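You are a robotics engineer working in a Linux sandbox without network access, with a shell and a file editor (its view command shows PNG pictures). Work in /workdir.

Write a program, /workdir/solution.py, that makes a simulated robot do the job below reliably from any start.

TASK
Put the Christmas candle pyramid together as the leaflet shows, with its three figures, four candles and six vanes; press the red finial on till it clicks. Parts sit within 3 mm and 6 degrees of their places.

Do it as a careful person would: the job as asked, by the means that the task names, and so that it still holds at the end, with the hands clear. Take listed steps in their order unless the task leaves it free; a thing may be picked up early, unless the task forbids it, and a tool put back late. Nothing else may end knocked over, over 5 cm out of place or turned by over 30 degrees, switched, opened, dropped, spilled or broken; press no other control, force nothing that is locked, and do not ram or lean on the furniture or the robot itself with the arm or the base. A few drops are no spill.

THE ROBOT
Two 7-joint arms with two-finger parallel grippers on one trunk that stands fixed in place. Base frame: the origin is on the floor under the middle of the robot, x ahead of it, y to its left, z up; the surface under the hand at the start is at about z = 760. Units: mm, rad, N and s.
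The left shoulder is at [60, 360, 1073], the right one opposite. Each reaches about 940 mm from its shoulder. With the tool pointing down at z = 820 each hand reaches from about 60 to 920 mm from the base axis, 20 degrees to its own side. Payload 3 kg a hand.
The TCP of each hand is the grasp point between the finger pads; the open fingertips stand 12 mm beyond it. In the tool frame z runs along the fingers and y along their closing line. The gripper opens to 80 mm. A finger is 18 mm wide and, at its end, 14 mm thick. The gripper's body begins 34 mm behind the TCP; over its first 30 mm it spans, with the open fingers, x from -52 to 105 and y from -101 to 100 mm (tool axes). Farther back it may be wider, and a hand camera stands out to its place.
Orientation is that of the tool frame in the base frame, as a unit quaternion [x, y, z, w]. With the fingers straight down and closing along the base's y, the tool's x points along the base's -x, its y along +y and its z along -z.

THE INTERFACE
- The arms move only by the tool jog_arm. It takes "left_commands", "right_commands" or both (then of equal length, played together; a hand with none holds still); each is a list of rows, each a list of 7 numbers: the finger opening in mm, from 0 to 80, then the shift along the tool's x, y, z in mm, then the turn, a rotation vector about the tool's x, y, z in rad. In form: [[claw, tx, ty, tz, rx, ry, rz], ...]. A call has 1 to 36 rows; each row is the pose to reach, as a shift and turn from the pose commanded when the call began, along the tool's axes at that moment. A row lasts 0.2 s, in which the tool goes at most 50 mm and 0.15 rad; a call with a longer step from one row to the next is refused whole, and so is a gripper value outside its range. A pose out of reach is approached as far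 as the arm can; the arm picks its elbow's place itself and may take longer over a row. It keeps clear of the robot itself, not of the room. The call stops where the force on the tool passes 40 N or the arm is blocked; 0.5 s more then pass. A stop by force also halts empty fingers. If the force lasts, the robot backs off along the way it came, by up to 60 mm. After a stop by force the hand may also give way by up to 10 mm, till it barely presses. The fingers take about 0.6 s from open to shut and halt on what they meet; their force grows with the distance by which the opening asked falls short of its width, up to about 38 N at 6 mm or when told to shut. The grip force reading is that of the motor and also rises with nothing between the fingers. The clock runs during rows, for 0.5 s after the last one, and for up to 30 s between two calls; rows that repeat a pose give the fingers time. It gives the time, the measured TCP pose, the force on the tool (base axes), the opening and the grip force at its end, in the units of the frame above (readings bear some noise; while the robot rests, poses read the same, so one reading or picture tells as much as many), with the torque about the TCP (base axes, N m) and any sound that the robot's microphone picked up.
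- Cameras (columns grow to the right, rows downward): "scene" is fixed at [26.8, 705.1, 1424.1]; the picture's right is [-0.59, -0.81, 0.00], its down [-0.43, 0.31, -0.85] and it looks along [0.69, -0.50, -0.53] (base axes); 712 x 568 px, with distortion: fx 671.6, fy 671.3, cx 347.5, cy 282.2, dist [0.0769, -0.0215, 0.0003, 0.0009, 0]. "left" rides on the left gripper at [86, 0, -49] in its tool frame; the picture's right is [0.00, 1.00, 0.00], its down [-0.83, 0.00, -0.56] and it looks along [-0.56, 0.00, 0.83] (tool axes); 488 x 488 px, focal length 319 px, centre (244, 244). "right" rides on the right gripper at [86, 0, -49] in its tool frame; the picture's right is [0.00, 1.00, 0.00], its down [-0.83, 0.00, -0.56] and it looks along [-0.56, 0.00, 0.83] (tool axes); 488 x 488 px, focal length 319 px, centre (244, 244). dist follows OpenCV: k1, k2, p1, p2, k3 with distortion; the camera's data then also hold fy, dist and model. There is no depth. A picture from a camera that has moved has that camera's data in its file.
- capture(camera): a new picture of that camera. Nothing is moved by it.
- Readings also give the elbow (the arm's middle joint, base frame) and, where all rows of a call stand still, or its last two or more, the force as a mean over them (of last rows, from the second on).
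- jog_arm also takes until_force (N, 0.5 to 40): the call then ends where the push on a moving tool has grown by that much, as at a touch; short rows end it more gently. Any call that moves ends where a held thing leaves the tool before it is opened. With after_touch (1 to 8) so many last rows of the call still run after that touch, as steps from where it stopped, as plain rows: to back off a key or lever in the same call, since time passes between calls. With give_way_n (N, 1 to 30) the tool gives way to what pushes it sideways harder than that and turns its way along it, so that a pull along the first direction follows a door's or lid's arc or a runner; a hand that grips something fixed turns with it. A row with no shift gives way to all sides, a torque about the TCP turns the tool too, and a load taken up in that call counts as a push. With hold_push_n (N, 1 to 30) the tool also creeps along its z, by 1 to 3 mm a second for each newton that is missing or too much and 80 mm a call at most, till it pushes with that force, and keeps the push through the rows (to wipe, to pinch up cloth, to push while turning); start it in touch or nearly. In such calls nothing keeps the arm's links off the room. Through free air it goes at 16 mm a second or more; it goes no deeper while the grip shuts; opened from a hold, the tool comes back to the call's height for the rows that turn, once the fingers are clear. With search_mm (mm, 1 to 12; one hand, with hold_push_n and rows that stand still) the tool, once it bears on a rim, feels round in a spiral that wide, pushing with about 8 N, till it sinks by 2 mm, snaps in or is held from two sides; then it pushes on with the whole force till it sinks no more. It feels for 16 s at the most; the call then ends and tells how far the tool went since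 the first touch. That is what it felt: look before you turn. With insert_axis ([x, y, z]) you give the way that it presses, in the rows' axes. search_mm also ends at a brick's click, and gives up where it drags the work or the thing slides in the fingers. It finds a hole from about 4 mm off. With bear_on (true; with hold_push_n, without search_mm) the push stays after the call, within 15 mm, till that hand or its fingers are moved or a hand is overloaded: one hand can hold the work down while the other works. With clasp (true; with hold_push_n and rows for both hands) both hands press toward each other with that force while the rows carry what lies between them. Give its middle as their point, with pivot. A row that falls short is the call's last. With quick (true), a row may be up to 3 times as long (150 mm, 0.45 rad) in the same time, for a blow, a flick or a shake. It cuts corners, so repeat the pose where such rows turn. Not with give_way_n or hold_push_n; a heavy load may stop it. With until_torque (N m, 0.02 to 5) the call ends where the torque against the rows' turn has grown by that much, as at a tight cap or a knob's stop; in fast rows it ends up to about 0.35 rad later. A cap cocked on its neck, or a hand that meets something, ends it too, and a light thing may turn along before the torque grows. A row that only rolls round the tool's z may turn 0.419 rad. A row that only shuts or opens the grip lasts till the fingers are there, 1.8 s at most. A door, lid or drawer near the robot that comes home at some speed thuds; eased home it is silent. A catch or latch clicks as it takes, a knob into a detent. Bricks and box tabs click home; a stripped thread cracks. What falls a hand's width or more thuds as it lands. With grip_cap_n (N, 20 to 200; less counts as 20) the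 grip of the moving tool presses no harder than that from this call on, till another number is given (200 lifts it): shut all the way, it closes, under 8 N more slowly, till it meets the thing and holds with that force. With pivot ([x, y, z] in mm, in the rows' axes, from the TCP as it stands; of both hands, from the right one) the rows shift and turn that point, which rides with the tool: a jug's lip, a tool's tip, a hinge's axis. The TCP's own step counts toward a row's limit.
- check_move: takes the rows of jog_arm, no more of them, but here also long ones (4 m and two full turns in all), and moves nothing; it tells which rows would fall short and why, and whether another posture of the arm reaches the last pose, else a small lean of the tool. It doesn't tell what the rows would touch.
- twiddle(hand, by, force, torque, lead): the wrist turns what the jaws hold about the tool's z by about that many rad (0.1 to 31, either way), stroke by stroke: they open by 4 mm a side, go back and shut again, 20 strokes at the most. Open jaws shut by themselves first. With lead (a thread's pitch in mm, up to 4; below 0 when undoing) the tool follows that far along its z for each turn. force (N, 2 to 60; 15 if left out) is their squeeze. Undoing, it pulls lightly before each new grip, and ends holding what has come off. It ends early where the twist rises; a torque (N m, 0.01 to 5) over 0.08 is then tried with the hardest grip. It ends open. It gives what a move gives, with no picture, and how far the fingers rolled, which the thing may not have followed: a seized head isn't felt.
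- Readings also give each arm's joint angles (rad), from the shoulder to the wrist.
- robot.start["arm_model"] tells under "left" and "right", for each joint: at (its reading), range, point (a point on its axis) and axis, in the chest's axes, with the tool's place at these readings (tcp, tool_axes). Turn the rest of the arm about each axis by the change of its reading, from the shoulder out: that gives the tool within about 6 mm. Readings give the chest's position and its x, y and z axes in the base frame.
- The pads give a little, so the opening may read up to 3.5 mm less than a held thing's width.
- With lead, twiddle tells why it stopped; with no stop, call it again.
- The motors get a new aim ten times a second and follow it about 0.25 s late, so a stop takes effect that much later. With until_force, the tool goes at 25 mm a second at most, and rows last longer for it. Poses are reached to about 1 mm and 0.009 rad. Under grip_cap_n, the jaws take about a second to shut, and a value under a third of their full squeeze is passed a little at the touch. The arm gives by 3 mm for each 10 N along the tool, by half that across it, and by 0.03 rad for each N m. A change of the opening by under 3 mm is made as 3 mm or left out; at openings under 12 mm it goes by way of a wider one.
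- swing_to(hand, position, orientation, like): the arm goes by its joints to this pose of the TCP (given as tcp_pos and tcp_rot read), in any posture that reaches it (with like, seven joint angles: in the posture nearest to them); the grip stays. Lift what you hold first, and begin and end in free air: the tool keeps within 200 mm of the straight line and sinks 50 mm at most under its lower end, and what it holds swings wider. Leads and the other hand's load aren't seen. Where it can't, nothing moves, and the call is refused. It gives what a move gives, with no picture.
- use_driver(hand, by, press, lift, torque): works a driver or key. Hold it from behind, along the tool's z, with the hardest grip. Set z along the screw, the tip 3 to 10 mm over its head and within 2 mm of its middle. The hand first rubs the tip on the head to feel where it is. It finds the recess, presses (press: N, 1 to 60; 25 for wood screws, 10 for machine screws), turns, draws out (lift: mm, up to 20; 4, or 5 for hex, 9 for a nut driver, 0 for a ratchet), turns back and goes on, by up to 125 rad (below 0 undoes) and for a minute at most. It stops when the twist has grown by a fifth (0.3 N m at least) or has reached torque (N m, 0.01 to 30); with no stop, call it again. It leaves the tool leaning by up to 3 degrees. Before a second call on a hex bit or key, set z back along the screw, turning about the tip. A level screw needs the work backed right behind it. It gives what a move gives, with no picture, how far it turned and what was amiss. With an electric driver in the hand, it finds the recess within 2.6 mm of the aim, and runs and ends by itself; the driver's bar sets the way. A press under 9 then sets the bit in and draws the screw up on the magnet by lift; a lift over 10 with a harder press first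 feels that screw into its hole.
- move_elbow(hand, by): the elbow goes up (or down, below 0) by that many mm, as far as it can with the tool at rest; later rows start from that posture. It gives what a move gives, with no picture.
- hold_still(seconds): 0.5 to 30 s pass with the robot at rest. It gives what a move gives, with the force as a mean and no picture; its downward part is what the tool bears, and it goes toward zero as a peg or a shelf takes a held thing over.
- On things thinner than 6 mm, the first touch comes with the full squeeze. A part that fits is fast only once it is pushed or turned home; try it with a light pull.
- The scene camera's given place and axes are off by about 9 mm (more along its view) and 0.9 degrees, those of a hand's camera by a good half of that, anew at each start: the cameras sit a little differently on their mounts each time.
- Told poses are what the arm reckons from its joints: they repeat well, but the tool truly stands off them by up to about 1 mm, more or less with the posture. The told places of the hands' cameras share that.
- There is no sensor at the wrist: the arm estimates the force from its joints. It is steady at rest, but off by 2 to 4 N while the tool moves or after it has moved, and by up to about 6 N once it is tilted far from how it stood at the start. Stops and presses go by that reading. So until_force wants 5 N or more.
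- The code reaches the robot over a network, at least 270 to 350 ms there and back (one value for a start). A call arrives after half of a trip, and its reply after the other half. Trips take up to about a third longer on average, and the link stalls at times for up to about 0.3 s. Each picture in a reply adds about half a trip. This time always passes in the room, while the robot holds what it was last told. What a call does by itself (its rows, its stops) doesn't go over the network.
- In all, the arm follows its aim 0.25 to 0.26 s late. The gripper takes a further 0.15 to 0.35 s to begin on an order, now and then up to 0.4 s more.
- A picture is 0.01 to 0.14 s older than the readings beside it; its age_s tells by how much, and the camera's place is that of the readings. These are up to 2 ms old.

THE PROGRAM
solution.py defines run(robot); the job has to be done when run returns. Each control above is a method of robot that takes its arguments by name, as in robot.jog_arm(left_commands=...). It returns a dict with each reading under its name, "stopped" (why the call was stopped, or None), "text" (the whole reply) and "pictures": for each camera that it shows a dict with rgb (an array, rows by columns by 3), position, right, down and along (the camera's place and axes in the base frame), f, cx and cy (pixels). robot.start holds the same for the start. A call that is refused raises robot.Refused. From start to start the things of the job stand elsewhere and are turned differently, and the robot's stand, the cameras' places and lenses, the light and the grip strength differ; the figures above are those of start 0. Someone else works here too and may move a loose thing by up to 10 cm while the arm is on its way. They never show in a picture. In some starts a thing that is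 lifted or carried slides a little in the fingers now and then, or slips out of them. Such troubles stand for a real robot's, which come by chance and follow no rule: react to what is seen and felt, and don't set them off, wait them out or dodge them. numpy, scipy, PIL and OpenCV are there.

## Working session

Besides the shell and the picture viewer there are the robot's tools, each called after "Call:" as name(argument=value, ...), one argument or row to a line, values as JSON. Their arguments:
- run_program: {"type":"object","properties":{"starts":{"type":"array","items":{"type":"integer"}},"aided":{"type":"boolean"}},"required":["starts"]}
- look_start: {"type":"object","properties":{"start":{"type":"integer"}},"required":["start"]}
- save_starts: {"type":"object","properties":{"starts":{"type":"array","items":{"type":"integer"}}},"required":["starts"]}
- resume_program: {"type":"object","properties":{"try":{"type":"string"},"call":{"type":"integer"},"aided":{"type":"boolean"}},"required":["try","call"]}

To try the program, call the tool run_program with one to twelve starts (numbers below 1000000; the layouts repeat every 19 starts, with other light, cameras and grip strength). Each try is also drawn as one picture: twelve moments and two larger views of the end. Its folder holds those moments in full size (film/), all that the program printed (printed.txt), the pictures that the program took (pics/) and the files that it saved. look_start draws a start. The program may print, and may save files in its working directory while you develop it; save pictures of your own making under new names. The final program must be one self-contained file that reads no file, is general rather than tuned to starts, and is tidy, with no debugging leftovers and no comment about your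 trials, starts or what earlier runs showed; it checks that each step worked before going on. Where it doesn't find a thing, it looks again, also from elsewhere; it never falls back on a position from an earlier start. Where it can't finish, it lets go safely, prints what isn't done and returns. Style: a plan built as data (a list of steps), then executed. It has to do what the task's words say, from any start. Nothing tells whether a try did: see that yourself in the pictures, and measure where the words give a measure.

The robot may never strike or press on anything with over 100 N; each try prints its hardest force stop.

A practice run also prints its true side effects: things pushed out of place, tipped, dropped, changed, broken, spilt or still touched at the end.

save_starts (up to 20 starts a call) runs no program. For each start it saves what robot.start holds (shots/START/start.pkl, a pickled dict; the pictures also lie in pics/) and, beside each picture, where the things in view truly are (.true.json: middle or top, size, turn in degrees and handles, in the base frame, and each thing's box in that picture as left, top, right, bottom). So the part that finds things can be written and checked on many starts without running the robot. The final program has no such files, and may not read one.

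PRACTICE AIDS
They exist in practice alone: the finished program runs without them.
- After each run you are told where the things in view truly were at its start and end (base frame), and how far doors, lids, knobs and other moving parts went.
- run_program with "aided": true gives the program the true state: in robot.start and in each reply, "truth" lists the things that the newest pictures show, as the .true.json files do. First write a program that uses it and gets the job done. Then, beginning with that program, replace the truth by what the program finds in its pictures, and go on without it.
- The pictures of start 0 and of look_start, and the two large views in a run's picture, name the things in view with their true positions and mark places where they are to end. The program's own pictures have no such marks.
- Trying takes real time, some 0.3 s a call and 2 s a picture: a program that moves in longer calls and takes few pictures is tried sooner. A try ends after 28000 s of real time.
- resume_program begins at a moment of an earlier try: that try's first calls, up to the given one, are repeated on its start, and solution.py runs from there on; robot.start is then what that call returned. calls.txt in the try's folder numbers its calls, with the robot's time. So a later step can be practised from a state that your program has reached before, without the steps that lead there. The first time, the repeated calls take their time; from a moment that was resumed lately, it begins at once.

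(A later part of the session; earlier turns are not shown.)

```bash
cd /workdir; cat src/f_room.py; cat src/b_fit.py
```

```text
# ---------------------------------------------------------------- getting about without touching anything

MARGIN = 22.0
RANDOM = np.random.default_rng(0)
TABLE_TOP = box(530, 1500, -900, 900, TABLE - 60, TABLE)
BEYOND = box(1040, 1500, -900, 900, TABLE, TABLE + 320)
UNSEEN = box(530, 1500, -900, 900, TABLE, TABLE + 100) + box(810, 1500, -900, 900, TABLE, TABLE + 230)
STREWN = box(530, 1500, -900, 900, TABLE, TABLE + 70)
VIEW_GRID = np.array(list(itertools.product(range(0, 360, 15), (10, 22, 34, 46, 58, 72), (135, 160, 190, 230, 280, 350, 450),
                                            (0, -35, 35, -75, 75, -125, 125, 180))), float)
VIEWS = np.array([turn('z', azimuth) @ turn('y', -elevation) @ shift(span) @ turn('y', -90) @ turn('z', roll - 90)
                  for azimuth, elevation, span, roll in VIEW_GRID])


@functools.lru_cache(maxsize=None)
def ball(radius):
    rings = [at_height(circle(radius * np.cos(angle), 10), radius * np.sin(angle)) for angle in np.linspace(-1.3, 1.3, 6)]
    return Shape([], [np.vstack(rings)])


def arm_bodies(side, joints, tool, opening):
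    """An arm as shapes and their poses."""
    _, centres, radii = links(side, joints)
    return [(hand_shape(round(opening)), tool)] + [(ball(radius), shift(*centre)) for centre, radius in zip(centres, radii)]


class Space:
    """Bodies to keep clear of, each a shape and its pose."""

    def __init__(self, bodies):
        self.bodies = [(shape._prepare(), pose) for shape, pose in bodies]
        poses = np.array([pose for _, pose in self.bodies])
        middles = np.einsum('bij,bj->bi', poses[:, :3], [np.r_[shape.middle, 1] for shape, _ in self.bodies])
        halves = np.einsum('bij,bj->bi', np.abs(poses[:, :3, :3]), [shape.high - shape.middle for shape, _ in self.bodies])
        self.low, self.high, self.backs = middles - halves, middles + halves, np.linalg.inv(poses)

    def gap(self, points, keep=0.0, reach=MARGIN + 8):
        """The least room between the bodies and balls of radius keep round the points, up to the reach."""
        bound = reach + np.max(keep)
        near = ((self.low < points.max(0) + bound) & (self.high > points.min(0) - bound)).all(1)
        return min([reach] + [(self.bodies[k][0].gap(apply(self.backs[k], points), bound) - keep).min()
                              for k in np.flatnonzero(near)])

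    def screen(self, tools, opening, margin):
        """A first, rough check of many tool poses at once: which may keep the margin?"""
        if len(tools) > 10000:
            return np.concatenate([self.screen(half, opening, margin) for half in np.array_split(tools, 2)])
        probes = np.vstack([KNUCKLES] + [(0, side * (opening / 2 + 8), 10) for side in (-1, 1) if opening])
        points = (tools[:, :3] @ np.c_[probes, np.ones(len(probes))].T).transpose(1, 0, 2)
        lows, highs, passed = points.min(2).T - margin, points.max(2).T + margin, np.ones(len(tools), bool)
        for (shape, _), back, low, high in zip(self.bodies, self.backs, self.low, self.high):
            near = passed & ((low < highs) & (high > lows)).all(1)
            gaps = shape.gap(apply(back, points[:, near].reshape(3, -1).T), margin)
            passed[near] = gaps.reshape(-1, len(probes)).min(1) >= margin
        return passed

    def hand_gap(self, tool, opening, coarse=False, reach=MARGIN + 8):
        points, keep = hand_points(round(opening), coarse)
        return self.gap(apply(tool, points), keep, reach)

    def arm_gap(self, side, joints):
        return self.gap(*links(side, joints)[1:])

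    def lets_pass(self, side, joints, opening, load=None, margin=MARGIN):
        """Is the arm in free air, with the points of its load in the tool's frame?"""
        tool, centres, radii = links(side, joints)
        return (self.gap(centres, radii, margin) > margin / 2 and self.hand_gap(tool, opening, True, margin) >= margin
                and (load is None or self.gap(apply(tool, load), 0.0, margin) >= margin))

    def hides(self, eye, points):
        hidden = np.zeros(len(points), bool)
        for (shape, _), back in zip(self.bodies, self.backs):
            hidden |= shape.hides(apply(back, eye), apply(back, points), 0.0)
        return hidden


def way_out(space, side, tool, joints, opening, load=None, least=0.0):
    """The end of a straight way from a tight place into free air, as the tool's pose and the joint angles."""
    back = unit((SHOULDER * mirror(side)[:3] - tool[:3, 3]) * (1, 1, 0))
    headings = [-tool[:3, 2], UP, unit(UP + back), back, unit(UP - tool[:3, 2])]
    for heading in headings if load is None else [UP] + headings[2:] + headings[:1]:
        gone = 0.0
        while gone < 200:
            pose = shift(*gone * heading) @ tool
            gap = min(space.hand_gap(pose, opening), MARGIN + 8 if load is None else space.gap(apply(pose, load)))
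            if gap < 0 < gone:
                break
            if gap > MARGIN + 4 and gone >= least:
                (after,), (cost,) = postures(side, pose, joints)
                if cost == np.inf or np.abs(after - joints).max() > 0.8:
                    break
                if space.lets_pass(side, after, opening, load):
                    return pose, after
            gone += np.clip(gap, 4, 12)
    return None


def stages(side, start, goal, loaded):
    """Cuts a swing into such as the arm does as they are: near the straight line, and with a load turning it little."""
    shares = np.linspace(0, 1, 9)[:, None]
    tools = np.array([links(side, joints)[0] for joints in start + shares * (goal - start)])
    tcps, turning = tools[:, :3, 3], sum(map(angle_between, tools, tools[1:]))
    count = int(max(turning / 30, np.abs(goal - start).max() / 0.9)) + 1 if loaded else 1
    if (tcps[:, 2].min() < min(tcps[0, 2], tcps[-1, 2]) - 38
            or np.linalg.norm(tcps - tcps[0] - shares * (tcps[-1] - tcps[0]), axis=1).max() > 170):
        count = max(count, 2)
    cuts = np.linspace(start, goal, count + 1)
    return [goal] if count == 1 else [joints for a, b in zip(cuts, cuts[1:]) for joints in stages(side, a, b, loaded)]


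def route(space, side, start, goal, opening, load, margin):
    """Joint angles to swing through, in free air all the way; None if there are none. Loads keep low over the table."""

    def free(joints, room):
        x, _, z = links(side, joints)[0][:3, 3]
        return x > 300 and z > TABLE + 15 and space.lets_pass(side, joints, opening, load, room)

    @functools.lru_cache(maxsize=None)
    def clear(a, b):
        count = int(np.abs(nodes[b] - nodes[a]) @ (30, 30, 20, 20, 10, 12, 5)) + 2
        return all(free(nodes[a] + share * (nodes[b] - nodes[a]), margin)
                   for share in sorted(np.linspace(0, 1, count + 1)[1:-1], key=lambda share: (share * 7.3) % 1))

    def shortest():
        queue, reached = [(0.0, 0.0, (0,))], set()
        x, _, z = np.array([links(side, joints)[0][:3, 3] for joints in nodes]).T
        risk = (np.maximum(610 - x, 0) / 30 + np.maximum(z - 930, 0) / 80) * (load is not None) * (np.arange(len(x)) > 1)
        while queue:
            _, spent, path = heapq.heappop(queue)
            if path[-1] in reached or len(path) > 1 and not clear(*path[-2:]):
                continue
            if path[-1] == 1:
                return [joints for a, b in zip(path, path[1:])
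                        for joints in stages(side, nodes[a], nodes[b], load is not None)]
            reached.add(path[-1])
            for k in set(range(len(nodes))) - reached:
                cost = spent + 1 + risk[k] + np.linalg.norm(nodes[k] - nodes[path[-1]])
                heapq.heappush(queue, (cost + (k != 1) + np.linalg.norm(nodes[k] - goal), cost, path + (k,)))
        return None

    nodes, offers = [start, goal], []
    moves = np.array([shift(-back, 0, up) for back, up in ((0, 70), (70, 0), (70, 110), (160, 40), (150, 190))])
    for joints in (start, goal, (start + goal) / 2):
        found, costs = postures(side, moves @ links(side, joints)[0], joints)
        offers += list(found[costs < np.inf])
    offers += list(postures(side, [shift(x, y * mirror(side)[1], z) @ DOWN for x, y, z in (
        (560, -380, 1100), (560, -100, 1120), (420, -250, 1050))])[0])
    for _ in range(3):
        nodes += list(itertools.islice((joints for joints in offers if free(joints, MARGIN)), 18))
        path = shortest()
        if path:
            return path
        pairs, shares = RANDOM.choice(nodes, (2, 200)), RANDOM.uniform(0, 1, (200, 7))
        offers = np.clip(pairs[0] + shares * (pairs[1] - pairs[0]) + RANDOM.normal(0, 0.15, (200, 7)), LOWEST + 0.2, HIGHEST - 0.25)
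    return None


class Bench:
    """The two arms and the things that they know of."""

    def __init__(self, robot):
        self.arms = [Arm(robot, 'left'), Arm(robot, 'right')]
        self.things, self.fixed = [], [TABLE_TOP, BEYOND, UNSEEN]

    def other(self, arm):
        return self.arms[arm is self.arms[0]]

    def all_of(self, kind):
        return [thing for thing in self.things if thing.kind is kind]

    def bodies(self, but=()):
        """What stands on the table, as shapes and their poses."""
        return [(shape, np.eye(4)) for shape in self.fixed] + [
            (thing.shape, thing.pose) for thing in self.things if thing.parent not in self.arms and thing not in but]

    def space(self, arm, but=()):
        """All that is in an arm's way, the other arm and its load included."""
        other = self.other(arm)
        load = [(other.held.shape, other.held.pose)] if other.held and other.held not in but else []
        return Space(self.bodies(but) + load + arm_bodies(other.side, other.joints, other.pose, other.width))

    def load(self, arm):
        return arm.held and apply(inv(arm.pose) @ arm.held.pose, arm.held.shape.skin(6))

    def clear_off(self, arm):
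        """Brings a hand that is close to something into free air."""
        space, load = self.space(arm), self.load(arm)
        if not space.lets_pass(arm.side, arm.joints, arm.width, load, MARGIN - 6):
            way = way_out(space, arm.side, arm.pose, arm.joints, arm.width, load)
            arm.line((way[0] if way else shift(*-15 * arm.pose[:3, 2] + 25 * UP) @ arm.pose, 5), until_force=14)

    def park(self, arm):
        tool = shift(500, -440 * mirror(arm.side)[1], 1080) @ DOWN
        if distance(tool, arm.pose) > 20:
            self.travel(arm, tool, postures(arm.side, tool)[0][0], insist=False)

    def travel(self, arm, tool, joints, insist=True):
        """Swings to a pose in free air; if it insists, the other arm makes room where that is needed."""
        self.clear_off(arm)
        space, load = self.space(arm), self.load(arm)
        path = space.lets_pass(arm.side, joints, arm.width, load, MARGIN - 4) and route(
            space, arm.side, arm.joints, joints, arm.width, load, MARGIN - 6)
        if path:
            for via in path[:-1]:
                arm.swing(via, links(arm.side, via)[0])
            arm.swing(joints, tool)
        elif insist:
            self.park(self.other(arm))
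            self.travel(arm, tool, joints, insist=False)
        else:
            raise Trouble(f'the {arm.side} arm has no free way')

    def look(self, arm):
        """Takes a picture and notes what is in it."""
        picture, other = arm.picture(), self.other(arm)
        picture.hands = [(FINGER, each.chain + [Guess(pose)]) for each in self.arms for pose in finger_poses(each.width)]
        picture.hands += [(PALM, arm.chain), (PALM, other.chain), (FITTINGS, other.chain)] + [
            (shape, [Guess(pose)]) for shape, pose in arm_bodies(other.side, other.joints, other.pose, other.width)[1:]
            if picture.inside(picture.project(pose[:3, 3]), -150)]
        picture.covers = [(thing.shape, thing.chain) for thing in self.things]
        return picture

    def watch(self, arm, points, span, earlier=(), keep_off=(), but=(), elevation=45.0):
        """Brings a camera to where it sees the points well, from about so far and from another side than earlier cameras.

        It stays clear of the bodies in keep_off as well; the things in but don't count as being in its sight's way."""
        points = np.reshape(points, (-1, 3))
        target = points.mean(0)
        cameras = np.r_[[arm.pose @ arm.mount.pose], shift(*target) @ VIEWS]
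        rays = cameras[:, :3, 3] - target
        spans, rays = np.linalg.norm(rays, axis=1), unit(rays)
        dislike = (3 * np.abs(np.log(spans / span)) + np.abs(np.degrees(np.arcsin(rays[:, 2])) - elevation) / 40
                   + np.maximum(0, 0.93 + (rays * cameras[:, :3, 2]).sum(1)) * 40
                   + sum(2.5 * (rays @ unit(camera[:3, 3] - target)) ** 4 for camera in earlier))
        space, sight = Space(self.space(arm).bodies + list(keep_off)), Space(
            self.space(arm, but).bodies[len(self.fixed):] + list(keep_off[:1]))
        tools = cameras @ inv(arm.mount.pose)
        order = np.flatnonzero(within_reach(arm.side, tools) & space.screen(tools, arm.width, MARGIN + 3))
        order = order[np.argsort(dislike[order])[:2000]]
        joints, effort = postures(arm.side, tools[order], samples=36)
        joints[order == 0], effort[order == 0] = arm.joints, 0.0

        @functools.lru_cache(maxsize=None)
        def blindness(k):
            if not space.lets_pass(arm.side, joints[k], arm.width, self.load(arm)):
                return np.inf
            camera, tool = cameras[order[k]], tools[order[k]]
            seen = apply(inv(camera), points)
            return 5 * np.mean(sight.hides(camera[:3, 3], points) | (np.abs(seen[:, :2]).max(1) > 0.72 * seen[:, 2])
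                               | hand_shape(round(arm.width)).hides(CAMERA[:3, 3], apply(inv(tool), points), 2))

        for laziness in (0.12, 0.5, 1.5):
            costs, found = dislike[order] + 0.5 * effort + laziness * np.linalg.norm(joints - arm.joints, axis=1), []
            for k in np.argsort(costs)[:400]:
                if costs[k] == np.inf or len(found) > 3 and costs[k] > min(found)[0]:
                    break
                if blindness(k) < np.inf:
                    found.append((costs[k] + blindness(k), k))
            for _, k in sorted(found)[:4]:
                if order[k] == 0:
                    return
                if route(self.space(arm), arm.side, arm.joints, joints[k], arm.width, self.load(arm), MARGIN - 6):
                    return self.travel(arm, tools[order[k]], joints[k], insist=False)
        raise Trouble(f'the {arm.side} camera finds no place to look from')

    def look_round(self, arm, points, span, count, but=(), elevation=50.0):
        pictures = []
        for _ in range(count):
            self.watch(arm, points, span, [picture.pose for picture in pictures], but=but, elevation=elevation)
            pictures.append(self.look(arm))
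        return pictures
# ---------------------------------------------------------------- matching shapes with pictures

class Guess:
    """A pose that pictures may correct: how far off it may be, along and about its own axes (mm, degrees)."""

    def __init__(self, pose, spread=None):
        self.pose = pose.copy()
        self.trust(spread)

    def trust(self, spread):
        self.prior = self.pose.copy()
        self.spread = None
        if spread is not None:
            spread = np.repeat(spread, 6 // len(spread)).astype(float)
            self.spread = np.r_[spread[:3], np.radians(spread[3:])]
        return self


def chained(chain):
    pose = np.eye(4)
    for guess in chain:
        pose = pose @ guess.pose
    return pose


class Picture:
    """A hand camera's picture; chain leads from the base frame to the camera.

    hands and covers are what may be in its way, each as a shape and its chain; cast is its colour cast."""

    def __init__(self, data, chain, hands=(), covers=(), cast=(0, 0, 0)):
        self.rgb = cv2.GaussianBlur(np.asarray(data['rgb'], np.float32), (0, 0), 0.6)
        self.focal, self.centre = data['f'], np.array([data['cx'], data['cy']]) - 0.5
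        self.size = np.array(self.rgb.shape[1::-1])
        self.chain, self.hands, self.covers, self.cast = list(chain), list(hands), list(covers), cast

    @property
    def pose(self):
        return chained(self.chain)

    def pixels(self, seen):
        """Where points, given in the camera's frame, show."""
        return self.centre + self.focal * seen[..., :2] / np.maximum(seen[..., 2:], 1)

    def project(self, points):
        return self.pixels(apply(inv(self.pose), points))

    def on_level(self, pixels, z):
        pixels, pose = np.atleast_2d(pixels), self.pose
        rays = np.c_[(pixels - self.centre) / self.focal, np.ones(len(pixels))] @ pose[:3, :3].T
        return pose[:3, 3] + rays * (z - pose[2, 3]) / np.minimum(rays[:, 2:], -1e-3)

    def inside(self, pixels, margin=3):
        return ((pixels > margin) & (pixels < self.size - 1 - margin)).all(-1)

    def shows(self, point, within=np.inf):
        seen = apply(inv(self.pose), point)
        return 20 < seen[2] < within and self.inside(self.pixels(seen), 30)

    def sample(self, pixels, layer=None):
        pixels = np.asarray(pixels, np.float32)
        return cv2.remap(self.rgb if layer is None else layer, pixels[..., 0], pixels[..., 1], cv2.INTER_LINEAR,
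                         borderMode=cv2.BORDER_REPLICATE)

    def covered(self, points, but=None):
        hidden, eye = np.zeros(len(points), bool), self.pose[:3, 3]
        for shape, chain in self.hands + self.covers:
            if chain[-1] is not but:
                back = inv(chained(chain))
                hidden |= shape.hides(apply(back, eye), apply(back, points), 0.7)
        return hidden


def visible_edges(picture, shape, chain, most=400):
    """Points along the edges that show: in the shape's frame, as pixels, and the edges' normals in the picture."""
    placed = chained(chain)
    view = inv(picture.pose) @ placed
    eye, e = inv(view)[:3, 3], shape.edges
    sight = unit(eye - (e[:, :3] + e[:, 3:6]) / 2)
    facing_a, facing_b = (sight * e[:, 6:9]).sum(1), (sight * e[:, 9:12]).sum(1)
    e = e[((facing_a > 0) != (facing_b > 0)) | ((e[:, 12] > 0) & (np.minimum(facing_a, facing_b) > 0.1))]
    start, end = apply(view, e[:, :3]), apply(view, e[:, 3:6])
    run = picture.pixels(end) - picture.pixels(start)
    lengths = np.minimum(np.linalg.norm(run, axis=1), 600) * (np.minimum(start[:, 2], end[:, 2]) > 20)
    total = np.cumsum(np.r_[0, lengths])
    marks = np.arange(0.5, total[-1], max(2.0, total[-1] / most))
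    which = np.searchsorted(total, marks, side='right') - 1
    points = e[which, :3] + ((marks - total[which]) / lengths[which])[:, None] * (e[which, 3:6] - e[which, :3])
    pixels = picture.pixels(apply(view, points))
    normals = unit(run[which] @ [[0, 1.0], [-1.0, 0]])
    shows = picture.inside(pixels)
    if shape.solids:
        shows[shows] = ~shape.hides(eye, points[shows], -0.15)
    shows[shows] = ~picture.covered(apply(placed, points[shows]), chain[-1])
    return points[shows], pixels[shows], normals[shows]


def edge_offsets(picture, pixels, normals, reach):
    """How far along each normal the likeliest edge lies, and how clear it is (0 to 1)."""
    steps = np.arange(-np.ceil(reach) - 1.5, np.ceil(reach) + 1.6, 0.5)
    lines = pixels[:, None] + steps[:, None] * normals[:, None]
    along = (normals @ [[0, 1.0], [-1.0, 0]])[:, None]
    colours = (picture.sample(lines - along) + picture.sample(lines) + picture.sample(lines + along)) / 3
    slope = np.linalg.norm(colours[:, 2:] - colours[:, :-2], axis=2)
    before, here, after = slope[:, :-2], slope[:, 1:-1], slope[:, 2:]
    offsets = steps[2:-2] + 0.25 * (before - after) / np.minimum(before - 2 * here + after, -1e-6)
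    contrast = here / (60 + colours[:, 2:-2].mean(2))
    clear = np.where((here > before) & (here >= after), contrast ** 2 / (contrast ** 2 + 0.06 ** 2), 0)
    best = np.argmax(np.minimum(contrast, 0.5) ** 0.3 * clear * np.exp(-(steps[2:-2] / reach) ** 2), axis=1)
    rows = np.arange(len(pixels))
    return np.clip(offsets[rows, best], -reach - 1, reach + 1), clear[rows, best]


def rates(picture, chain, points, normals, columns):
    """How the edge points move along their normals with each guess that is free."""
    camera, world = picture.pose, apply(chained(chain), points)
    seen = apply(inv(camera), world)
    pull = np.c_[normals, -(normals * seen[:, :2]).sum(1) / seen[:, 2]] * picture.focal / seen[:, 2:]
    pull = pull @ camera[:3, :3].T
    table = np.zeros((len(points), 6 * len(columns)))
    for sign, links in ((1, chain), (-1, picture.chain)):
        pose = np.eye(4)
        for guess in links:
            pose = pose @ guess.pose
            if guess in columns:
                local = pull @ pose[:3, :3]
                table[:, columns[guess]:columns[guess] + 6] += sign * np.c_[
                    local, np.cross(apply(inv(pose), world), local)]
    return table


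def fit(sightings, reaches=(4, 3, 2, 1.5, 1.5), most=400):
    """Corrects all free guesses till the shapes' edges lie on those in the pictures.

    A sighting is (picture, shape, chain). Gives the share of each one's edges that match, and their counts."""
    free = list({guess: 0 for picture, _, chain in sightings for guess in picture.chain + list(chain)
                 if guess.spread is not None})
    columns = {guess: 6 * k for k, guess in enumerate(free)}
    stiffness = np.concatenate([guess.spread for guess in free] + [[]]) ** -2.0
    shares, counts = np.zeros(len(sightings)), np.zeros(len(sightings))
    for reach in reaches:
        tables, offsets, clears, owners = [], [], [], []
        for k, (picture, shape, chain) in enumerate(sightings):
            points, pixels, normals = visible_edges(picture, shape, chain, most)
            counts[k] = len(points)
            if len(points):
                offset, clear = edge_offsets(picture, pixels, normals, reach)
                tables.append(rates(picture, chain, points, normals, columns))
                offsets.append(offset), clears.append(clear), owners.append(np.full(len(points), k))
        if not tables:
            break
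        table, offset, clear, owner = map(np.concatenate, (tables, offsets, clears, owners))
        strayed = np.concatenate([to_vector(inv(guess.prior) @ guess.pose) for guess in free] + [[]])
        step, miss = np.zeros(len(strayed)), offset
        for width in (reach, reach / 2, reach / 3, reach / 4) if free else ():
            weight = 2.0 * clear / (1 + (miss / width) ** 2) ** 2 / max(1.0, reach / 2) ** 2
            step = np.linalg.solve(table.T @ (table * weight[:, None]) + np.diag(stiffness),
                                   table.T @ (weight * offset) - stiffness * strayed)
            miss = offset - table @ step
        for guess, column in columns.items():
            guess.pose = guess.pose @ from_vector(step[column:column + 6])
        shares = np.bincount(owner, clear * np.exp(-(miss / 0.9) ** 2), len(sightings)) / np.maximum(counts, 1)
    return shares, counts
```

```bash
cd /workdir; cat src/c_parts.py; cat src/z_dev.py | head -200
```

```text
# ---------------------------------------------------------------- the kit, each part upright in its own frame

TABLE = 760.0
LOOSE = (2, 2, 0.6, 1.5, 1.5, 3)


class Kind:
    """A sort of thing: its shape, the colours at some of its points, how it can rest, and how it can be gripped.

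    likenesses are the turns that leave it looking the same, and spins those that it may have in its seat; heights
    are those over the table at which it may rest, and lays the ways in which it stays put when it is set down.
    The tool that puts it in should lean no more than lean."""

    def __init__(self, name, shape, marks, rests=(np.eye(4),), spins=(np.eye(4),), grips=(), heights=(0, 10),
                 border=(), likenesses=None, lays=(np.eye(4),), lean=180):
        self.name, self.shape, self.spins, self.grips, self.heights = name, shape, list(spins), list(grips), heights
        self.likenesses, self.round = likenesses or self.spins, len(spins) >= len(ROUND)
        self.marks = [(colour, np.array(points, float).reshape(-1, 3)) for colour, points in marks]
        self.rests, self.lays = ([self.standing(pose) for pose in poses] for poses in (rests, lays))
        self.border, self.lean = border, lean
        self.colours = {colour for colours, _ in marks for colour in colours.split()}

    def standing(self, pose):
        return shift(0, 0, -apply(pose, self.shape._prepare().corners)[:, 2].min()) @ pose

    def tumbles(self):
        """Its rests, and enough other leanings to come near to any in which it may end when it falls."""
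        poses, limit = list(self.rests), 9 if len(self.likenesses) > 2 else 19
        for tilt, spin in itertools.product(range(0, 181, 10), range(0, 360, 10)):
            pose = turn('y', tilt) @ turn('z', spin)
            if (np.array(poses)[:, 2, :3] @ (pose @ np.array(self.likenesses))[:, 2, :3].T).max() < np.cos(np.radians(limit)):
                poses.append(self.standing(pose))
        return poses


class Grip:
    """The tool's pose in a part's frame, the part's width between the pads, and how much the grip is disliked.

    Pads that meet a part askew have to span more than that width; settled is the pose once they have squared it up."""

    def __init__(self, pose, width, cost=0.0, span=None, settled=None):
        self.pose, self.width, self.cost, self.span = pose, width, cost, span or width
        self.settled = pose if settled is None else settled


def pinches(frame, width, tilts, cost=0.0, turns=(0,), offsets=(0,)):
    """Grips that close along the frame's y, with the pads' middle at its origin or short of it by an offset."""
    return [Grip(frame @ turn('z', yaw) @ turn('y', 180 + tilt) @ shift(0, 0, -3.5 - offset), width,
                 cost + abs(tilt) / 60 + offset / 4) for yaw in turns for tilt in tilts for offset in offsets]


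class Thing:
    """A thing of some kind, on its parent (another thing or a hand) or else loose in the room.

    Pictures may correct its pose by its slack, along and about the axes of its pivot. It counts as seen where more
    than its plainness of its edges match. Its misses are the holds with which something has gone wrong."""

    def __init__(self, kind, pose):
        self.kind, self.shape, self.plainness, self.misses = kind, kind.shape._prepare(), 0.47, []
        self.put(None, pose)

    def put(self, parent, pose, pivot=None, slack=LOOSE):
        pivot = shift(*apply(pose, self.shape.middle)) if pivot is None else pivot
        self.parent, self.slack = parent, slack
        self.play, self.rest = Guess(inv(parent.pose) @ pivot if parent else pivot), Guess(inv(pivot) @ pose)

    @property
    def chain(self):
        return (self.parent.chain if self.parent else []) + [self.play, self.rest]

    @property
    def pose(self):
        return chained(self.chain)

    @property
    def middle(self):
        return apply(self.pose, self.shape.middle)


def plate(outline, low, high):
    """A flat piece of which only the upper rim shows well."""
    return Shape([], prism(outline, low, high).solids) + hole(outline, high)


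def mirrored(half):
    return np.array([(x, -y) for x, y in half] + half[::-1], float)


def ring_of(count, radius, first=0.0, z=0.0):
    return [pose[:3, 3] for pose in around(count, radius, first, z)]


def axis_points(*heights):
    return [(0, 0, z) for z in heights]


UPRIGHT, LYING, UPTURNED = np.eye(4), turn('y', 90), turn('x', 180)
ON_EDGE = [turn('y', -8) @ turn('x', roll) for roll in (90, -90)]
ROUND = around(36, 0)
SLIGHT, STEEP = range(-40, 41, 10), range(-90, 91, 10)

CUPS = around(4, 93.5, 45, 19)
PILLAR_HOLES = around(2, 78, 0, 18)
RECESSES = around(3, 40, -90, 11)
SLOTS = around(6, 30, 0, 17)
BLADE, FLAT = shift(0, 0, 11.6) @ turn('x', 30), turn('x', 90) @ turn('y', 90)
FOOT = lathe([(13, 0), (13, 8)], 24)
PILLAR_HALF = [(3.8, 0), (5, 1.2), (5, 11), (10, 11), (10, 22), (6.6, 27), (7.8, 36), (7.8, 62), (7, 72)]
BEAR_SIDE = np.array([(-13.2, 8), (-7.5, 8), (-6.3, 15), (2.3, 15), (3.2, 8), (8.3, 8), (9, 19.5), (16.5, 21.3),
                      (17.5, 23.5), (11.5, 31), (3.8, 32), (-10.5, 31), (-15, 27), (-15.8, 18.5)])
BEAR_BODY = Shape(prism(BEAR_SIDE, -6, 6).edges, [prism(BEAR_SIDE[piece], -6, 6).solids[0] for piece in (
    [0, 1, 2, 13], [3, 4, 5, 6], [2, 3, 6, 9, 10, 11, 12, 13], [6, 7, 8, 9])])
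BOARD = turn('y', 27.8)

MAT = Kind('mat', plate(rectangle(269.6, 319.8, 16.2), 0, 10),
           [('grey', at_height(np.vstack([rectangle(250, 300), rectangle(258, 120), rectangle(100, 308)]), 10))],
           spins=around(2, 0), heights=(0,))
LEAFLET = Kind('leaflet', box(0, 3, -210.5, 210.5, 0, 297).at(BOARD),
               [('grey white', apply(BOARD, [(0, y, 7) for y in (0, -205, -100, 100, 205)]
                                    + [(0, y, z) for y in (-206, 206) for z in (50, 100)]))], heights=(0,),
               border=[(-6, y, 0) for y in (-150, -75, 0, 75, 150)] + [(2, y, 5) for y in (-222, 222)])
PIN_RACK = Kind('pin rack', prism(rectangle(30.3, 304), 0, 13.5),
                [('pale', [(x, y, 13.5) for x in (-11, 11) for y in range(-148, 149, 37)])],
                spins=around(2, 0), heights=(10,))
VANE_RACK = Kind('vane rack', prism(rectangle(28, 301), 0, 15.5),
                 [('brown', [(x, y, 15.5) for x in (-10, 10) for y in (-146, -102, -51, 0, 51, 102, 146)])],
                 spins=around(2, 0), heights=(10,))
BASE = Kind('base', plate(circle(115, 96), 0, 18) + hole(circle(5.3), 0).copies(PILLAR_HOLES)
            + lathe([(16.1, 18), (16.1, 22), (7.3, 22), (6.3, 21), (6.3, 18)])
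            + lathe([(16.9, -1), (16.9, 0), (10.5, 0), (10.5, 14), (8.6, 14), (7.4, 12.8), (7.4, 0)]).copies(CUPS),
            [('brass', ring_of(4, 11, 0, 21)), ('brass', ring_of(4, 105, 45, 21) + ring_of(4, 82, 45, 21)),
             ('dark', ring_of(2, 78, 0, 18))], spins=around(2, 0), heights=(0,))
TURNTABLE = Kind('turntable', lathe([(60.1, 0), (60.1, 11)], 64) + hole(circle(13.45), 0).copies(RECESSES)
                 + lathe([(11.5, 11), (11.5, 30), (7.4, 30), (6.4, 29), (6.4, 11)]) + hole(circle(6.4), 0, -1),
                 [('dark', axis_points(29)), ('white', ring_of(12, 56, 0, 11))], likenesses=around(3, 0),
                 grips=pinches(shift(0, 0, 22), 23, SLIGHT, turns=range(0, 360, 15)))
SPINDLE = Kind('spindle', lathe([(4.8, 0), (6, 1.2), (6, 172), (4, 172), (4, 207), (3, 208)], 24),
               [('brass', axis_points(100, 20, 45, 70, 130, 165, 185, 204))], [UPRIGHT, LYING], ROUND,
               pinches(shift(0, 0, 183), 8, SLIGHT) + pinches(shift(0, 0, 155), 12, STEEP)
               + pinches(shift(0, 0, 100), 12, STEEP, 0.5), lays=[LYING])
SPRUCE = Kind('spruce', FOOT + lathe([(14.1, 13), (9.7, 29), (12.1, 29), (7, 44), (9.1, 44), (0.7, 66)], 24),
              [('green', axis_points(32, 46, 58) + ring_of(4, 9, 0, 19))], [UPRIGHT, turn('y', 92)], ROUND,
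              pinches(shift(0, 0, 32), 23.5, STEEP) + pinches(shift(0, 0, 17.5), 27.5, STEEP, 0.5))
BEAR = Kind('bear', FOOT + BEAR_BODY.at(turn('x', 90)),
            [('brown', [(x, 0, z) for x, z in ((-3, 22), (-10, 26), (6, 26), (14, 24))]),
             ('brown table', [(x, 0, 29) for x in (0, -10, 9)]),
             ('pale', [(x, y, 6) for x in (0, -5, 5) for y in (-10, 10)]),
             ('pale', [(x, y, 6) for x in (0, -5, 5) for y in (-10, 10)])],
            [UPRIGHT, turn('x', 105), turn('x', -105)],
            grips=pinches(shift(-2, 0, 23), 12, STEEP, turns=(0, 180))
            + pinches(shift(0.9, 0, 24), 33.2, range(-60, 61, 10), 1.0, turns=(90, 270))
            + pinches(shift(0, 0, 3) @ turn('z', 90), 26, range(60, 301, 15), 0.5, turns=(0, 180)))
PILLAR = Kind('pillar', lathe(PILLAR_HALF + [(9, 76)] + [(radius, 152 - z) for radius, z in PILLAR_HALF[::-1]], 24),
              [('pale', axis_points(76, 18, 45, 105, 135, 148))], [UPRIGHT, LYING],
              ROUND + [spin @ shift(0, 0, 152) @ UPTURNED for spin in ROUND],
              pinches(shift(0, 0, 135.5), 20, SLIGHT) + pinches(shift(0, 0, 103), 15.5, STEEP),
              heights=(0, 13), lays=[LYING])
BEAM = Kind('beam', prism(rectangle(188.5, 28, 12), 0, 12) + sum(
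    (hole(circle(6.6), z, facing) + hole(circle(5.4), z, facing).copies(around(2, 78))
     for z, facing in ((12, 1), (0, -1))), Shape()),
    [('dark', [(x, 0, 12) for x in (0, -78, 78)]),
     ('brown', [(x, y, 12) for x in (-88, -55, -20, 20, 55, 88) for y in (-8, 8)])],
    spins=around(2, 0) + [spin @ shift(0, 0, 12) @ UPTURNED for spin in around(2, 0)], heights=(0, 5, 10),
    grips=sum((pinches(shift(x, 0, 11), 28, SLIGHT, abs(x) / 50) for x in range(-60, 61, 15)), []))
CANDLE = Kind('candle', lathe([(7, 0), (7, 68), (2, 75)], 24) + Shape([], box(-1, 1, -1, 1, 75, 83).solids),
              [('red', axis_points(40, 17, 28, 55, 70))], [UPRIGHT, LYING], ROUND,
              pinches(shift(0, 0, 58), 14, STEEP, offsets=(0, 4)) + pinches(shift(0, 0, 34), 14, STEEP, 0.5)
              + pinches(shift(0, 0, 64), 14, (-80, 80), 1.0, turns=(0, 2.5, 5, 7.5), offsets=(5.3,)),
              lays=[UPRIGHT, LYING])
HUB = Kind('hub', lathe([(42.1, 0), (42.1, 17)], 48) + lathe([(10, 17), (10, 26)]) + hole(circle(4.2), 26)
           + hole(circle(4.2), 0, -1) + hole(rectangle(12.4, 6.5), 0).copies(SLOTS),
           [('dark', ring_of(6, 30, 0, 17)), ('brown', ring_of(6, 37, 30, 17) + ring_of(6, 18, 0, 17))],
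           spins=around(6, 0), heights=(0, 5, 10),
           grips=pinches(shift(0, 0, 28), 20, SLIGHT, turns=range(0, 60, 15))
           + pinches(shift(30, 0, 8.5) @ FLAT, 17, (-30, 0, 30), 2.0, turns=(0, 180)))
VANE = Kind('vane', box(-7.7, 10.8, -5.95, 5.95, 0, 18.1) + box(-5.85, 5.85, -2.9, 2.9, -14.7, 0)
            + prism(mirrored([(10.8, 5.5), (63.5, 18.4), (69.5, 18.15), (74.5, 14.4), (78.4, 9.5), (81.4, 3)]),
                    -0.95, 0.95).at(BLADE),
            [('pale', [(1.5, 0, 12), (-5, 0, 15), (-4, 0, 3), (0, 0, -11)]),
             ('pale', apply(BLADE, [(25, 0, 0), (45, -9, 0), (45, 9, 0), (65, -13, 0), (65, 13, 0), (77, 0, 0)]))],
            [UPRIGHT] + ON_EDGE + [turn('x', 160), turn('x', -30)],
            grips=pinches(shift(0.5, 0, 11.5), 11.9, STEEP, turns=(0, 180))
            + pinches(shift(5, 0, 12), 11.9, SLIGHT, 0.3, (0, 180))
            + sum((pinches(shift(0, 0, 1.7) @ turn('x', roll), 32.8, range(-50, 51, 10), turns=(0, 180),
                           offsets=(3.5, 5.5)) for roll in (90, -90)), [])
            + pinches(BLADE @ shift(1.55, 0, 11), 18.5, (-8, 0, 8), 3.0, (90, 270))
            + pinches(BLADE @ shift(48) @ FLAT, 1.9, (0,), turns=(0, 180))
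            + pinches(BLADE @ shift(58) @ FLAT, 1.9, range(-120, 121, 15), 0.5, (0, 180)), lays=ON_EDGE)
FINIAL = Kind('finial', lathe([(9.45, 0), (9.45, 20), (4.5, 28), (1, 36)], 24) + hole(circle(4), 0, -1),
              [('red', axis_points(12, 22, 30) + ring_of(4, 6, 0, 4))],
              [LYING, turn('y', 60), turn('y', 112), UPRIGHT], ROUND,
              pinches(shift(0, 0, 18), 18.9, range(-20, 21, 10), -0.8, offsets=(3.5,))
              + pinches(shift(0, 0, 18), 18.9, (30, 40, 50, 60, -30, -40, -50, -60), offsets=(0, 3.5))
              + sum((pinches(shift(0, 0, z) @ turn('y', side), 18.9, range(-50, 51, 10), 0.5, offsets=(1.5,))
                     for z in (-2, 8) for side in (90, -90)), []), lays=[UPRIGHT, LYING], lean=20)


# ================================================================ development only
import io, os, pickle, time
np.set_printoptions(precision=2, suppress=True, linewidth=170)
KINDS = {k.name: k for k in list(globals().values()) if isinstance(k, Kind)}
NAMED = {n: globals()[n] for n in ('TABLE_TOP', 'BEYOND', 'UNSEEN', 'STREWN', 'PAD', 'FINGER', 'PALM', 'FITTINGS')}


class Proxy:
    def __init__(self, robot, calls=0):
        self.__dict__.update(robot_=robot, calls=calls, start=robot.start, Refused=robot.Refused, last=robot.start)

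    def __getattr__(self, name):
        def call(**kw):
            self.calls += 1
            LOG['t'] = self.last['time'] + time.process_time() - LOG.get('cpu', 0)
            try: reply = getattr(self.robot_, name)(**kw)
            finally: LOG['cpu'] = time.process_time()
            if 'time' in reply: self.last = reply
            return reply
        return call


class Saver(pickle.Pickler):
    def persistent_id(self, o):
        if isinstance(o, Kind): return ('kind', o.name)
        if isinstance(o, Proxy) or type(o).__name__ == 'Fake': return ('robot', 0)
        if isinstance(o, Shape):
            for n, s in NAMED.items():
                if s is o: return ('named', n)
            for k in KINDS.values():
                if k.shape is o: return ('shape', k.name)


class Loader(pickle.Unpickler):
    def persistent_load(self, p):
        return {'kind': lambda: KINDS[p[1]], 'robot': lambda: self.robot, 'named': lambda: NAMED[p[1]],
                'shape': lambda: KINDS[p[1]].shape._prepare()}[p[0]]()

    def find_class(self, module, name):
        return globals()[name] if name in globals() and isinstance(globals()[name], type) and 'numpy' not in module else super().find_class(module, name)


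def save(obj, name):
    import sys, types
    mod = sys.modules.setdefault(__name__, types.ModuleType(__name__))
    for n, v in list(globals().items()):
        if isinstance(v, type) and getattr(v, '__module__', None) == __name__: setattr(mod, n, v)
    with open(name, 'wb') as f: Saver(f).dump(obj)


def restore(name, robot=None):
    with open(name, 'rb') as f:
        loader = Loader(f); loader.robot = robot
        out = loader.load()
        for t in (out[0] if type(out) is tuple else out).things: vars(t).setdefault('plainness', 0.47); t.misses = [m for m in vars(t).get('misses', []) if hasattr(m, 'tool')]
        for a in (out[0] if type(out) is tuple else out).arms: vars(a).setdefault('clicked', False)
        return out


def pp(T): return '%s yaw %.1f tilt %.1f' % (T[:3, 3], yaw_of(T), tilt_of(T))


def overlay(p, items, size=488, full=True, pad=14):
    pts = [visible_edges(p, s, c, 900)[1] for s, c in items]
    P = np.vstack(pts + [np.zeros((0, 2))])
    if full or not len(pts[0]): lo = np.zeros(2); w = p.size.max()
    else: Q = pts[0]; w = max((Q.max(0) - Q.min(0)).max() + 2 * pad, 150); lo = (Q.max(0) + Q.min(0)) / 2 - w / 2
    s = size / w
    im = cv2.warpAffine(np.ascontiguousarray(p.rgb.astype('u1')[..., ::-1]), np.array([[s, 0, -lo[0] * s], [0, s, -lo[1] * s]]), (size, size), flags=cv2.INTER_CUBIC)
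    im = (255 * (im / 255.) ** 0.8).astype('u1')
    for q in (P - lo) * s: cv2.circle(im, tuple(int(round(v * 8)) for v in q), 6 if s > 2 else 2, (0, 255, 0), -1, cv2.LINE_AA, 3)
    return im


def sheet(ims, cols, name):
    ims = ims + [ims[0] * 0] * (-len(ims) % cols)
    cv2.imwrite(name, np.vstack([np.hstack(ims[i:i + cols]) for i in range(0, len(ims), cols)]))



import json, traceback
G = globals()
LOG = dict(shots=[], quiet=False, taken=[])


def desc(h):
    if isinstance(h, InHand): return 'inhand'
    z = h.tool[:3, 2]; g = inv(h.pose) @ h.tool
    return '%s[w%.0f o%.0f at %s lean %.0f az %.0f]' % (h.arm.side[0], h.grip.width, h.opening, np.round(g[:3, 3]).astype(int), np.degrees(np.arccos(np.clip(-z[2],-1,1))), np.degrees(np.arctan2(-z[1], -z[0])) % 360)


def vec(T): return np.array2string(to_vector(T) * [1, 1, 1, 57.3, 57.3, 57.3], precision=2, suppress_small=True, separator=' ')


def instrument(robot, log):
    def say(*a): print('%4d %5.0fs' % (robot.calls, robot.last['time']), *a, file=log, flush=True)
    G['say'] = say
    def wrap(owner, name, after):
        get, put = (G.get, G.__setitem__) if owner is None else (lambda n: getattr(owner, n), lambda n, v: setattr(owner, n, v))
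        f = get(name)
        if f is None: return
        def g(*a, **k):
            try: r = f(*a, **k)
            except Trouble as e: after(e, *a, **k); raise
            after(r, *a, **k); return r
        put(name, g)
    def on_call(r, arm, control, **k):
        if isinstance(r, Trouble): return say('  REFUSED', r)
        if control == 'capture': return
        rows = k.get(arm.side + '_commands', [])
        if control == 'swing_to':
            q = np.array(r[arm.side + '_joint angles']); d = np.abs(q - arm.joints).max(); late = r['time'] - LOG['t'] - 1.15 - 1.32 * d
            return say('   ', arm.side[0], 'swing', 'L' if arm.held else '', 'tcp', np.array(r[arm.side + '_tcp_pos']), 'q', q, 'd %.1f err %.2f late %.1f' % (d, np.abs(q - k['like']).max(), late), 'w', r[arm.side + '_grip_width'], 'STOP ' + str(r['stopped']) if r['stopped'] else '', r['text'].partition('heard')[2][:60])
        extra = [l for l in r['text'].splitlines() if any(w in l.lower() for w in ('sound', 'heard', 'click', 'thud', 'sank', 'touch'))]
        say('   ', arm.side[0], control, len(rows) or '', {a: b for a, b in k.items() if 'commands' not in a and a not in ('hand', 'position', 'like', 'orientation')} or '', 'tcp', np.array(r[arm.side + '_tcp_pos']), 'F', np.array(r[arm.side + '_force']), 'w', r[arm.side + '_grip_width'], 'STOP ' + str(r['stopped']) if r['stopped'] else '', *extra)
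    wrap(Arm, 'call', on_call)
    def on_refit(r, *a, **k): LOG['shares'].append(r)
    LOG['shares'] = []
    wrap(None, 'refit', on_refit)
    def on_track(r, pictures, things, *a, **k):
        t = things[0]; arm = t.parent if isinstance(t.parent, Arm) else None
        say('  track', t.kind.name, 'LOST' if r else '', np.round(np.max(LOG['shares'], 0), 2), 'n%d' % len(LOG['shares']), 'in hand ' + vec(t.play.pose) if arm else pp(t.pose), *(['on host', vec(inv(things[1].pose) @ t.pose)] if len(things) > 1 else []))
        LOG['shares'] = []
        for p in pictures[-2:]:
            im = overlay(p, [(s, c) for th in things for s, c in p.covers if c[-1] is th.rest], 390, False, 40)
            cv2.putText(im, '%d %s' % (robot.calls, t.kind.name), (4, 16), 0, 0.55, (0, 255, 255), 2); LOG['shots'].append(im)
    wrap(None, 'track', on_track)
    def on_choose(r, bench, things, *a, **k):
        if not r: return say('choose NONE', [pp(t.pose) for t in things])
        cost, src, passing, put = r
        say('choose', src.thing.kind.name, 'cost %.1f' % cost, pp(src.thing.pose), desc(src), '=> ' + desc(passing[1]) if passing else '', '->', desc(put))
    wrap(None, 'choose', on_choose)
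    wrap(None, 'choose_any', lambda r, *a: say('choose_any', r and (desc(r), pp(r.thing.pose), 'span %.0f skew %.0f cost %.1f' % (r.grip.span, angle_between(r.grip.pose, r.grip.settled), r.grip.cost))))
    wrap(None, 'press_home', lambda r, arm, *a: say('PRESS', r))
    push = G['push_till_click']; skips = [1] * (CFG.get('cone', 0) and round(robot.start['left_tcp_pos'][0] * 10) % 3 == 0)
    G['push_till_click'] = lambda arm: (skips.pop(), say('FORCED CONE'), False)[2] if skips else push(arm)
    def loud(*a, file=None, **k):
        import builtins
        builtins.print(*a, file=file, **k)
        if file is None: say('PRINT', *a)
    G['print'] = loud
    def on_look(r, bench, *a):
        LOG['taken'].append(r)
        if UNSEEN not in bench.fixed: del LOG['taken'][:-12]
    wrap(Bench, 'look', on_look)
    def on_seek(r, bench, pictures, kind, *a, **k):
        say('seek', kind.name, r if isinstance(r, Trouble) else [('%.2f' % t.score, np.round(t.middle).astype(int).tolist(), round(tilt_of(t.pose))) for t in r])
    wrap(None, 'seek', on_seek)


def run(robot):
    cfg = CFG
    robot = Proxy(robot); first = 0; t = time.time(); log = open('log.txt', 'w')
    instrument(robot, log)
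    if cfg.get('from'):
        bench, robot.calls, first = restore('/workdir/runs/' + cfg['from'], robot)
        first = cfg.get('first', first)
        for a in bench.arms: a.robot = robot
        if 'time' not in robot.last: robot.last = {'time': 0}
    else:
        bench = Bench(robot)
    def checkpoint(k):
        save((bench, robot.calls, k), 'ck%02d.pkl' % k); say('CHECKPOINT', k, 'call', robot.calls, 'real %.0f' % (time.time() - t))
    def flush(name):
        if LOG['shots']: sheet(LOG['shots'][:40], 5 if len(LOG['shots']) < 21 else 6, name)
        LOG['shots'] = []
    k = -1
    try:
        if not cfg.get('from'):
            try: survey(bench)
            finally:
                taken = LOG['taken']
                sheet([overlay(p, [(t.shape, t.chain) for t in bench.things], 330) for p in taken[4:]], 6, 'survey.png')
                if cfg.get('keep'):
                    for p in taken: p.rgb = p.rgb.astype('f2')
                    save((bench, taken), 'survey.pkl')
            taken = None
            checkpoint(0)
        if cfg.get('exec'): exec(open('/workdir/' + cfg['exec']).read(), dict(G, bench=bench, robot=robot))
        for k in range(first, min(len(PLAN), cfg.get('until', 99))):
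            LOG['taken'] = []
            with contextlib.suppress(*[] if PLAN[k].needed else [Trouble]):
                if k not in cfg.get('skip', []): carry_out(bench, PLAN[k])
            flush('step%02d.png' % k); checkpoint(k + 1)
        if cfg.get('until', 99) >= len(PLAN): stand_back(bench)
        print('ALL STEPS DONE')
    except Exception as e:
        print('FAILED at step', k, repr(e) if isinstance(e, Trouble) else traceback.format_exc()[-1500:])
    finally:
        flush('last.png')
        if k >= 0: save((bench, LOG['taken'][-30:]), 'last.pkl')
        import resource
        print('calls', robot.calls, 'sim', robot.last['time'], 'real %.0f' % (time.time() - t), 'cpu %.0f' % time.process_time(), 'MB', resource.getrusage(0).ru_maxrss // 1024)
```

```bash
cd /workdir; sed -n 120,233p src/e_arm.py; cat ed.py; cat p2.py
```

```text
    def __init__(self, thing, how='is not where it was'):
        super().__init__(f'the {thing.kind.name} {how}')
        self.thing = thing


class Arm:
    """One arm. What it holds has it as its parent.

    told is the tool's pose as the arm reckons it, and aim what it was last asked for in that reckoning. The true
    pose differs by a lasting bias and by the error that pictures have shown since the last swing."""

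    def __init__(self, robot, side):
        self.robot, self.side = robot, side
        self.mount, self.bias, self.cast = Guess(CAMERA), Guess(np.eye(4)), np.zeros(3)
        self.opening, self.held, self.clicked = 80.0, None, False
        self.note(robot.start, np.eye(4))
        self.aim, self.lag, self.offsets = self.told, np.eye(4), []

    @property
    def pose(self):
        return chained(self.chain)

    @property
    def error(self):
        return self.chain[0].pose @ inv(self.told)

    def reckoned(self, pose):
        return self.lag @ inv(self.error) @ pose @ inv(self.bias.pose)

    def note(self, reply, error):
        def read(name):
            return np.array(reply[f'{self.side}_{name}'], float)

        self.told = pose_of(Rotation.from_quat(read('tcp_rot')).as_matrix(), read('tcp_pos'))
        self.chain, self.reply = [Guess(error @ self.told), self.bias], reply
        self.joints, self.force, self.width = read('joint angles'), read('force'), float(read('grip_width'))
        self.clicked |= any(sound in reply.get('text', '').partition('heard')[2] for sound in ('snap', 'click'))

    def call(self, control, **arguments):
        try:
            return getattr(self.robot, control)(**arguments)
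        except self.robot.Refused as refusal:
            raise Trouble(f'{control} was refused: {refusal}') from refusal

    def jog(self, aims, yields=12, **options):
        """Runs through the aims, one a row; tells whether it was stopped, or fell short by more than it may yield."""
        for first in range(0, len(aims), 36):
            part = aims[first:first + 36]
            rows = [[float(self.opening)] + to_vector(inv(self.aim) @ aim).tolist() for aim in part]
            self.note(self.call('jog_arm', **{f'{self.side}_commands': rows}, **options), self.error)
            self.aim = part[-1]
            if self.reply['stopped'] or distance(self.aim, self.told) > yields:
                self.aim = self.told
                self.check_load()
                return True
        return False

    def check_load(self):
        if self.held and 'left the tool' in str(self.reply['stopped']):
            raise Lost(self.held)

    def go(self, *legs, opening=None, **options):
        """Sets the opening, then goes straight along legs, each a pose and the mm a row; tells whether it was stopped."""
        aims = [self.aim] * (1 if opening in (None, self.opening) else 2)
        self.opening = self.opening if opening is None else opening
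        for pose, step in legs:
            start = aims[-1]
            whole = to_vector(inv(start) @ self.reckoned(pose))
            count = int(max(np.linalg.norm(whole[:3]) / step, np.linalg.norm(whole[3:]) / min(0.12, step / 100))) + 1
            aims += [start @ from_vector(whole * k / count) for k in range(1, count + 1)]
        return self.jog(aims[1:], **options)

    def line(self, *legs, **options):
        """Goes along a way on which it should meet nothing."""
        if self.go(*legs, **options):
            raise Trouble(f'the {self.side} hand was stopped: {self.reply["stopped"]}')

    def swing_once(self, joints, pose):
        """Tells whether the arm took the order."""
        tool = pose @ inv(self.bias.pose)
        try:
            reply = self.call('swing_to', hand=self.side, position=tool[:3, 3].tolist(), like=joints.tolist(),
                              orientation=Rotation.from_matrix(tool[:3, :3]).as_quat().tolist())
        except Trouble:
            return False
        self.note(reply, np.eye(4))
        self.aim, self.lag = tool if distance(tool, self.told) < 5 else self.told, np.eye(4)
        self.check_load()
        if self.aim is not tool or reply['stopped']:
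            raise Trouble(f'the {self.side} arm did not arrive: {reply["stopped"]}')
        return True

    def swing(self, joints, pose):
        """Goes to a pose by the joints; where the arm refuses that, in stages and the last bit straight."""
        for _ in range(8):
            if self.swing_once(joints, pose):
                return
            rest = joints - self.joints
            stages = [(q, links(self.side, q)[0]) for q in self.joints + np.outer((0.85, 0.7, 0.5, 0.3), rest)]
            if np.abs(rest).max() < 0.3:
                return self.line((stages[2][1], 12), (pose, 12))
            if not any(self.swing_once(*stage) for stage in stages):
                break
        raise Trouble(f'the {self.side} arm refuses to swing')

    def picture(self):
        """Takes a picture, which also tells the tool's pose more finely than the readings do."""
        data, error = self.call('capture', camera=self.side)['pictures'][self.side], self.error
        axes = Rotation.from_matrix(np.c_[data['right'], data['down'], data['along']]).as_matrix()
        camera = pose_of(axes, data['position'])
        self.offsets.append((inv(self.told @ CAMERA) @ camera)[2, 3])
        self.told = camera @ inv(CAMERA @ shift(0, 0, np.mean(self.offsets[:8])))
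        self.chain[0].pose = error @ self.told
        return Picture(data, self.chain + [self.mount], cast=self.cast)
def sub(p,a,b):
    s=open('src/'+p).read(); assert s.count(a)==1,(p,a,s.count(a)); open('src/'+p,'w').write(s.replace(a,b))
def between(p,a,b,new):
    s=open('src/'+p).read(); i=s.index(a); j=s.index(b,i) if b else len(s); open('src/'+p,'w').write(s[:i]+new+s[j:])
"""Runs PLAN offline on a detected world with ideal actions."""
from devlib import *
import solution as S
out=[]
def hold_(h): h.arm.chain=[Guess(h.tool@inv(h.arm.bias.pose)),h.arm.bias]; h.arm.width=h.grip.width-1; h.arm.held=h.thing; h.thing.put(h.arm,h.arm.pose@inv(h.grip.settled))
def pick(bench,h): out.append('(%d,%d t%d) '%(*h.thing.middle[:2],tilt_of(h.thing.pose))+desc(h)+(' ROUGH skew %d'%angle_between(h.grip.pose,h.grip.settled) if h.grip not in h.thing.kind.grips else '')); hold_(h)
def hand_over(bench,g,t): out.append('=> '+desc(t)); g.arm.held=None; hold_(t)
def put_down(bench,h): out.append('DOWN (%d,%d t%d)'%(*h.pose[:2,3],tilt_of(h.pose))); h.arm.held=None; h.thing.put(None,h.pose)
def place(bench,h,step,host):
    d=h.pose[:3,3]-bench.things[0].middle; z=h.tool[:3,2]
    out.append('-> az%d lean %d/%d o%d'%(np.degrees(np.arctan2(d[1],d[0]))%360,np.degrees(np.arccos(np.clip(-z[2],-1,1))),np.degrees(np.arctan2(-z[1],-z[0]))%360,h.opening-h.grip.width)); h.arm.held=None
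    seat=min(step.seats,key=lambda s:np.linalg.norm(apply(host.pose@s,h.thing.shape.middle)-apply(h.pose,h.thing.shape.middle))); h.thing.put(host,host.pose@seat)
def turn_by(bench,host,deg):
    h,arc=choose_crank(bench,host,deg); out.append('CRANK %d '%deg+desc(h)); host.put(host.parent,host.pose@turn('z',deg))
for f in (pick,hand_over,put_down,place,turn_by): setattr(S,f.__name__,f)
def simulate(bench,only=(),short=False):
    for step in PLAN:
      if isinstance(step,LookOver): break
      while True:
        t=time.time(); out.clear(); put=isinstance(step,Put); n=put and len(step.free_seats(bench))
        try:
            if only and step.kind.name not in only: raise Trouble('skip')
            for _ in range(9):
                if step.advance(bench) or put and len(step.free_seats(bench))<n: break
            else: raise Trouble('LOOP')
        except Trouble as e:
            out.append('FAIL '+str(e))
            if put:
                th=([a.held for a in bench.arms if a.held]+[x for x in bench.all_of(step.kind) if not x.parent])[0]; out.append(pp(th.pose))
                th.put(bench.all_of(step.host)[0],step.free_seats(bench)[-1])
                for a in bench.arms: a.held=None
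        line=' '.join(out)
        if out and 'skip' not in line and not (short and len(out)==2 and 'FAIL' not in line): print('%-9s %2.0fs'%(step.kind.name,time.time()-t),line,flush=True)
        if not put or not step.free_seats(bench): break
def set_down(bench,arm): out.append('SETDOWN')
S.set_down=set_down
if __name__=='__main__':
  for s in [a for a in sys.argv[1:] if a[0].isdigit()]:
    bench=restore(f'tmp/bench{s}.pkl' if s.isdigit() else f'runs/{s}/ck00.pkl'); bench=bench[0] if type(bench) is tuple else bench
    for t in bench.things: t.put(None,grounded(t.kind,min((t.pose@l for l in t.kind.likenesses),key=lambda p:angle_between(p,FACING))))
    print('start',s,'by',round(bench.things[0].middle[1])); simulate(bench,[a for a in sys.argv[1:] if a[0].isalpha()],'-s' in sys.argv)
```

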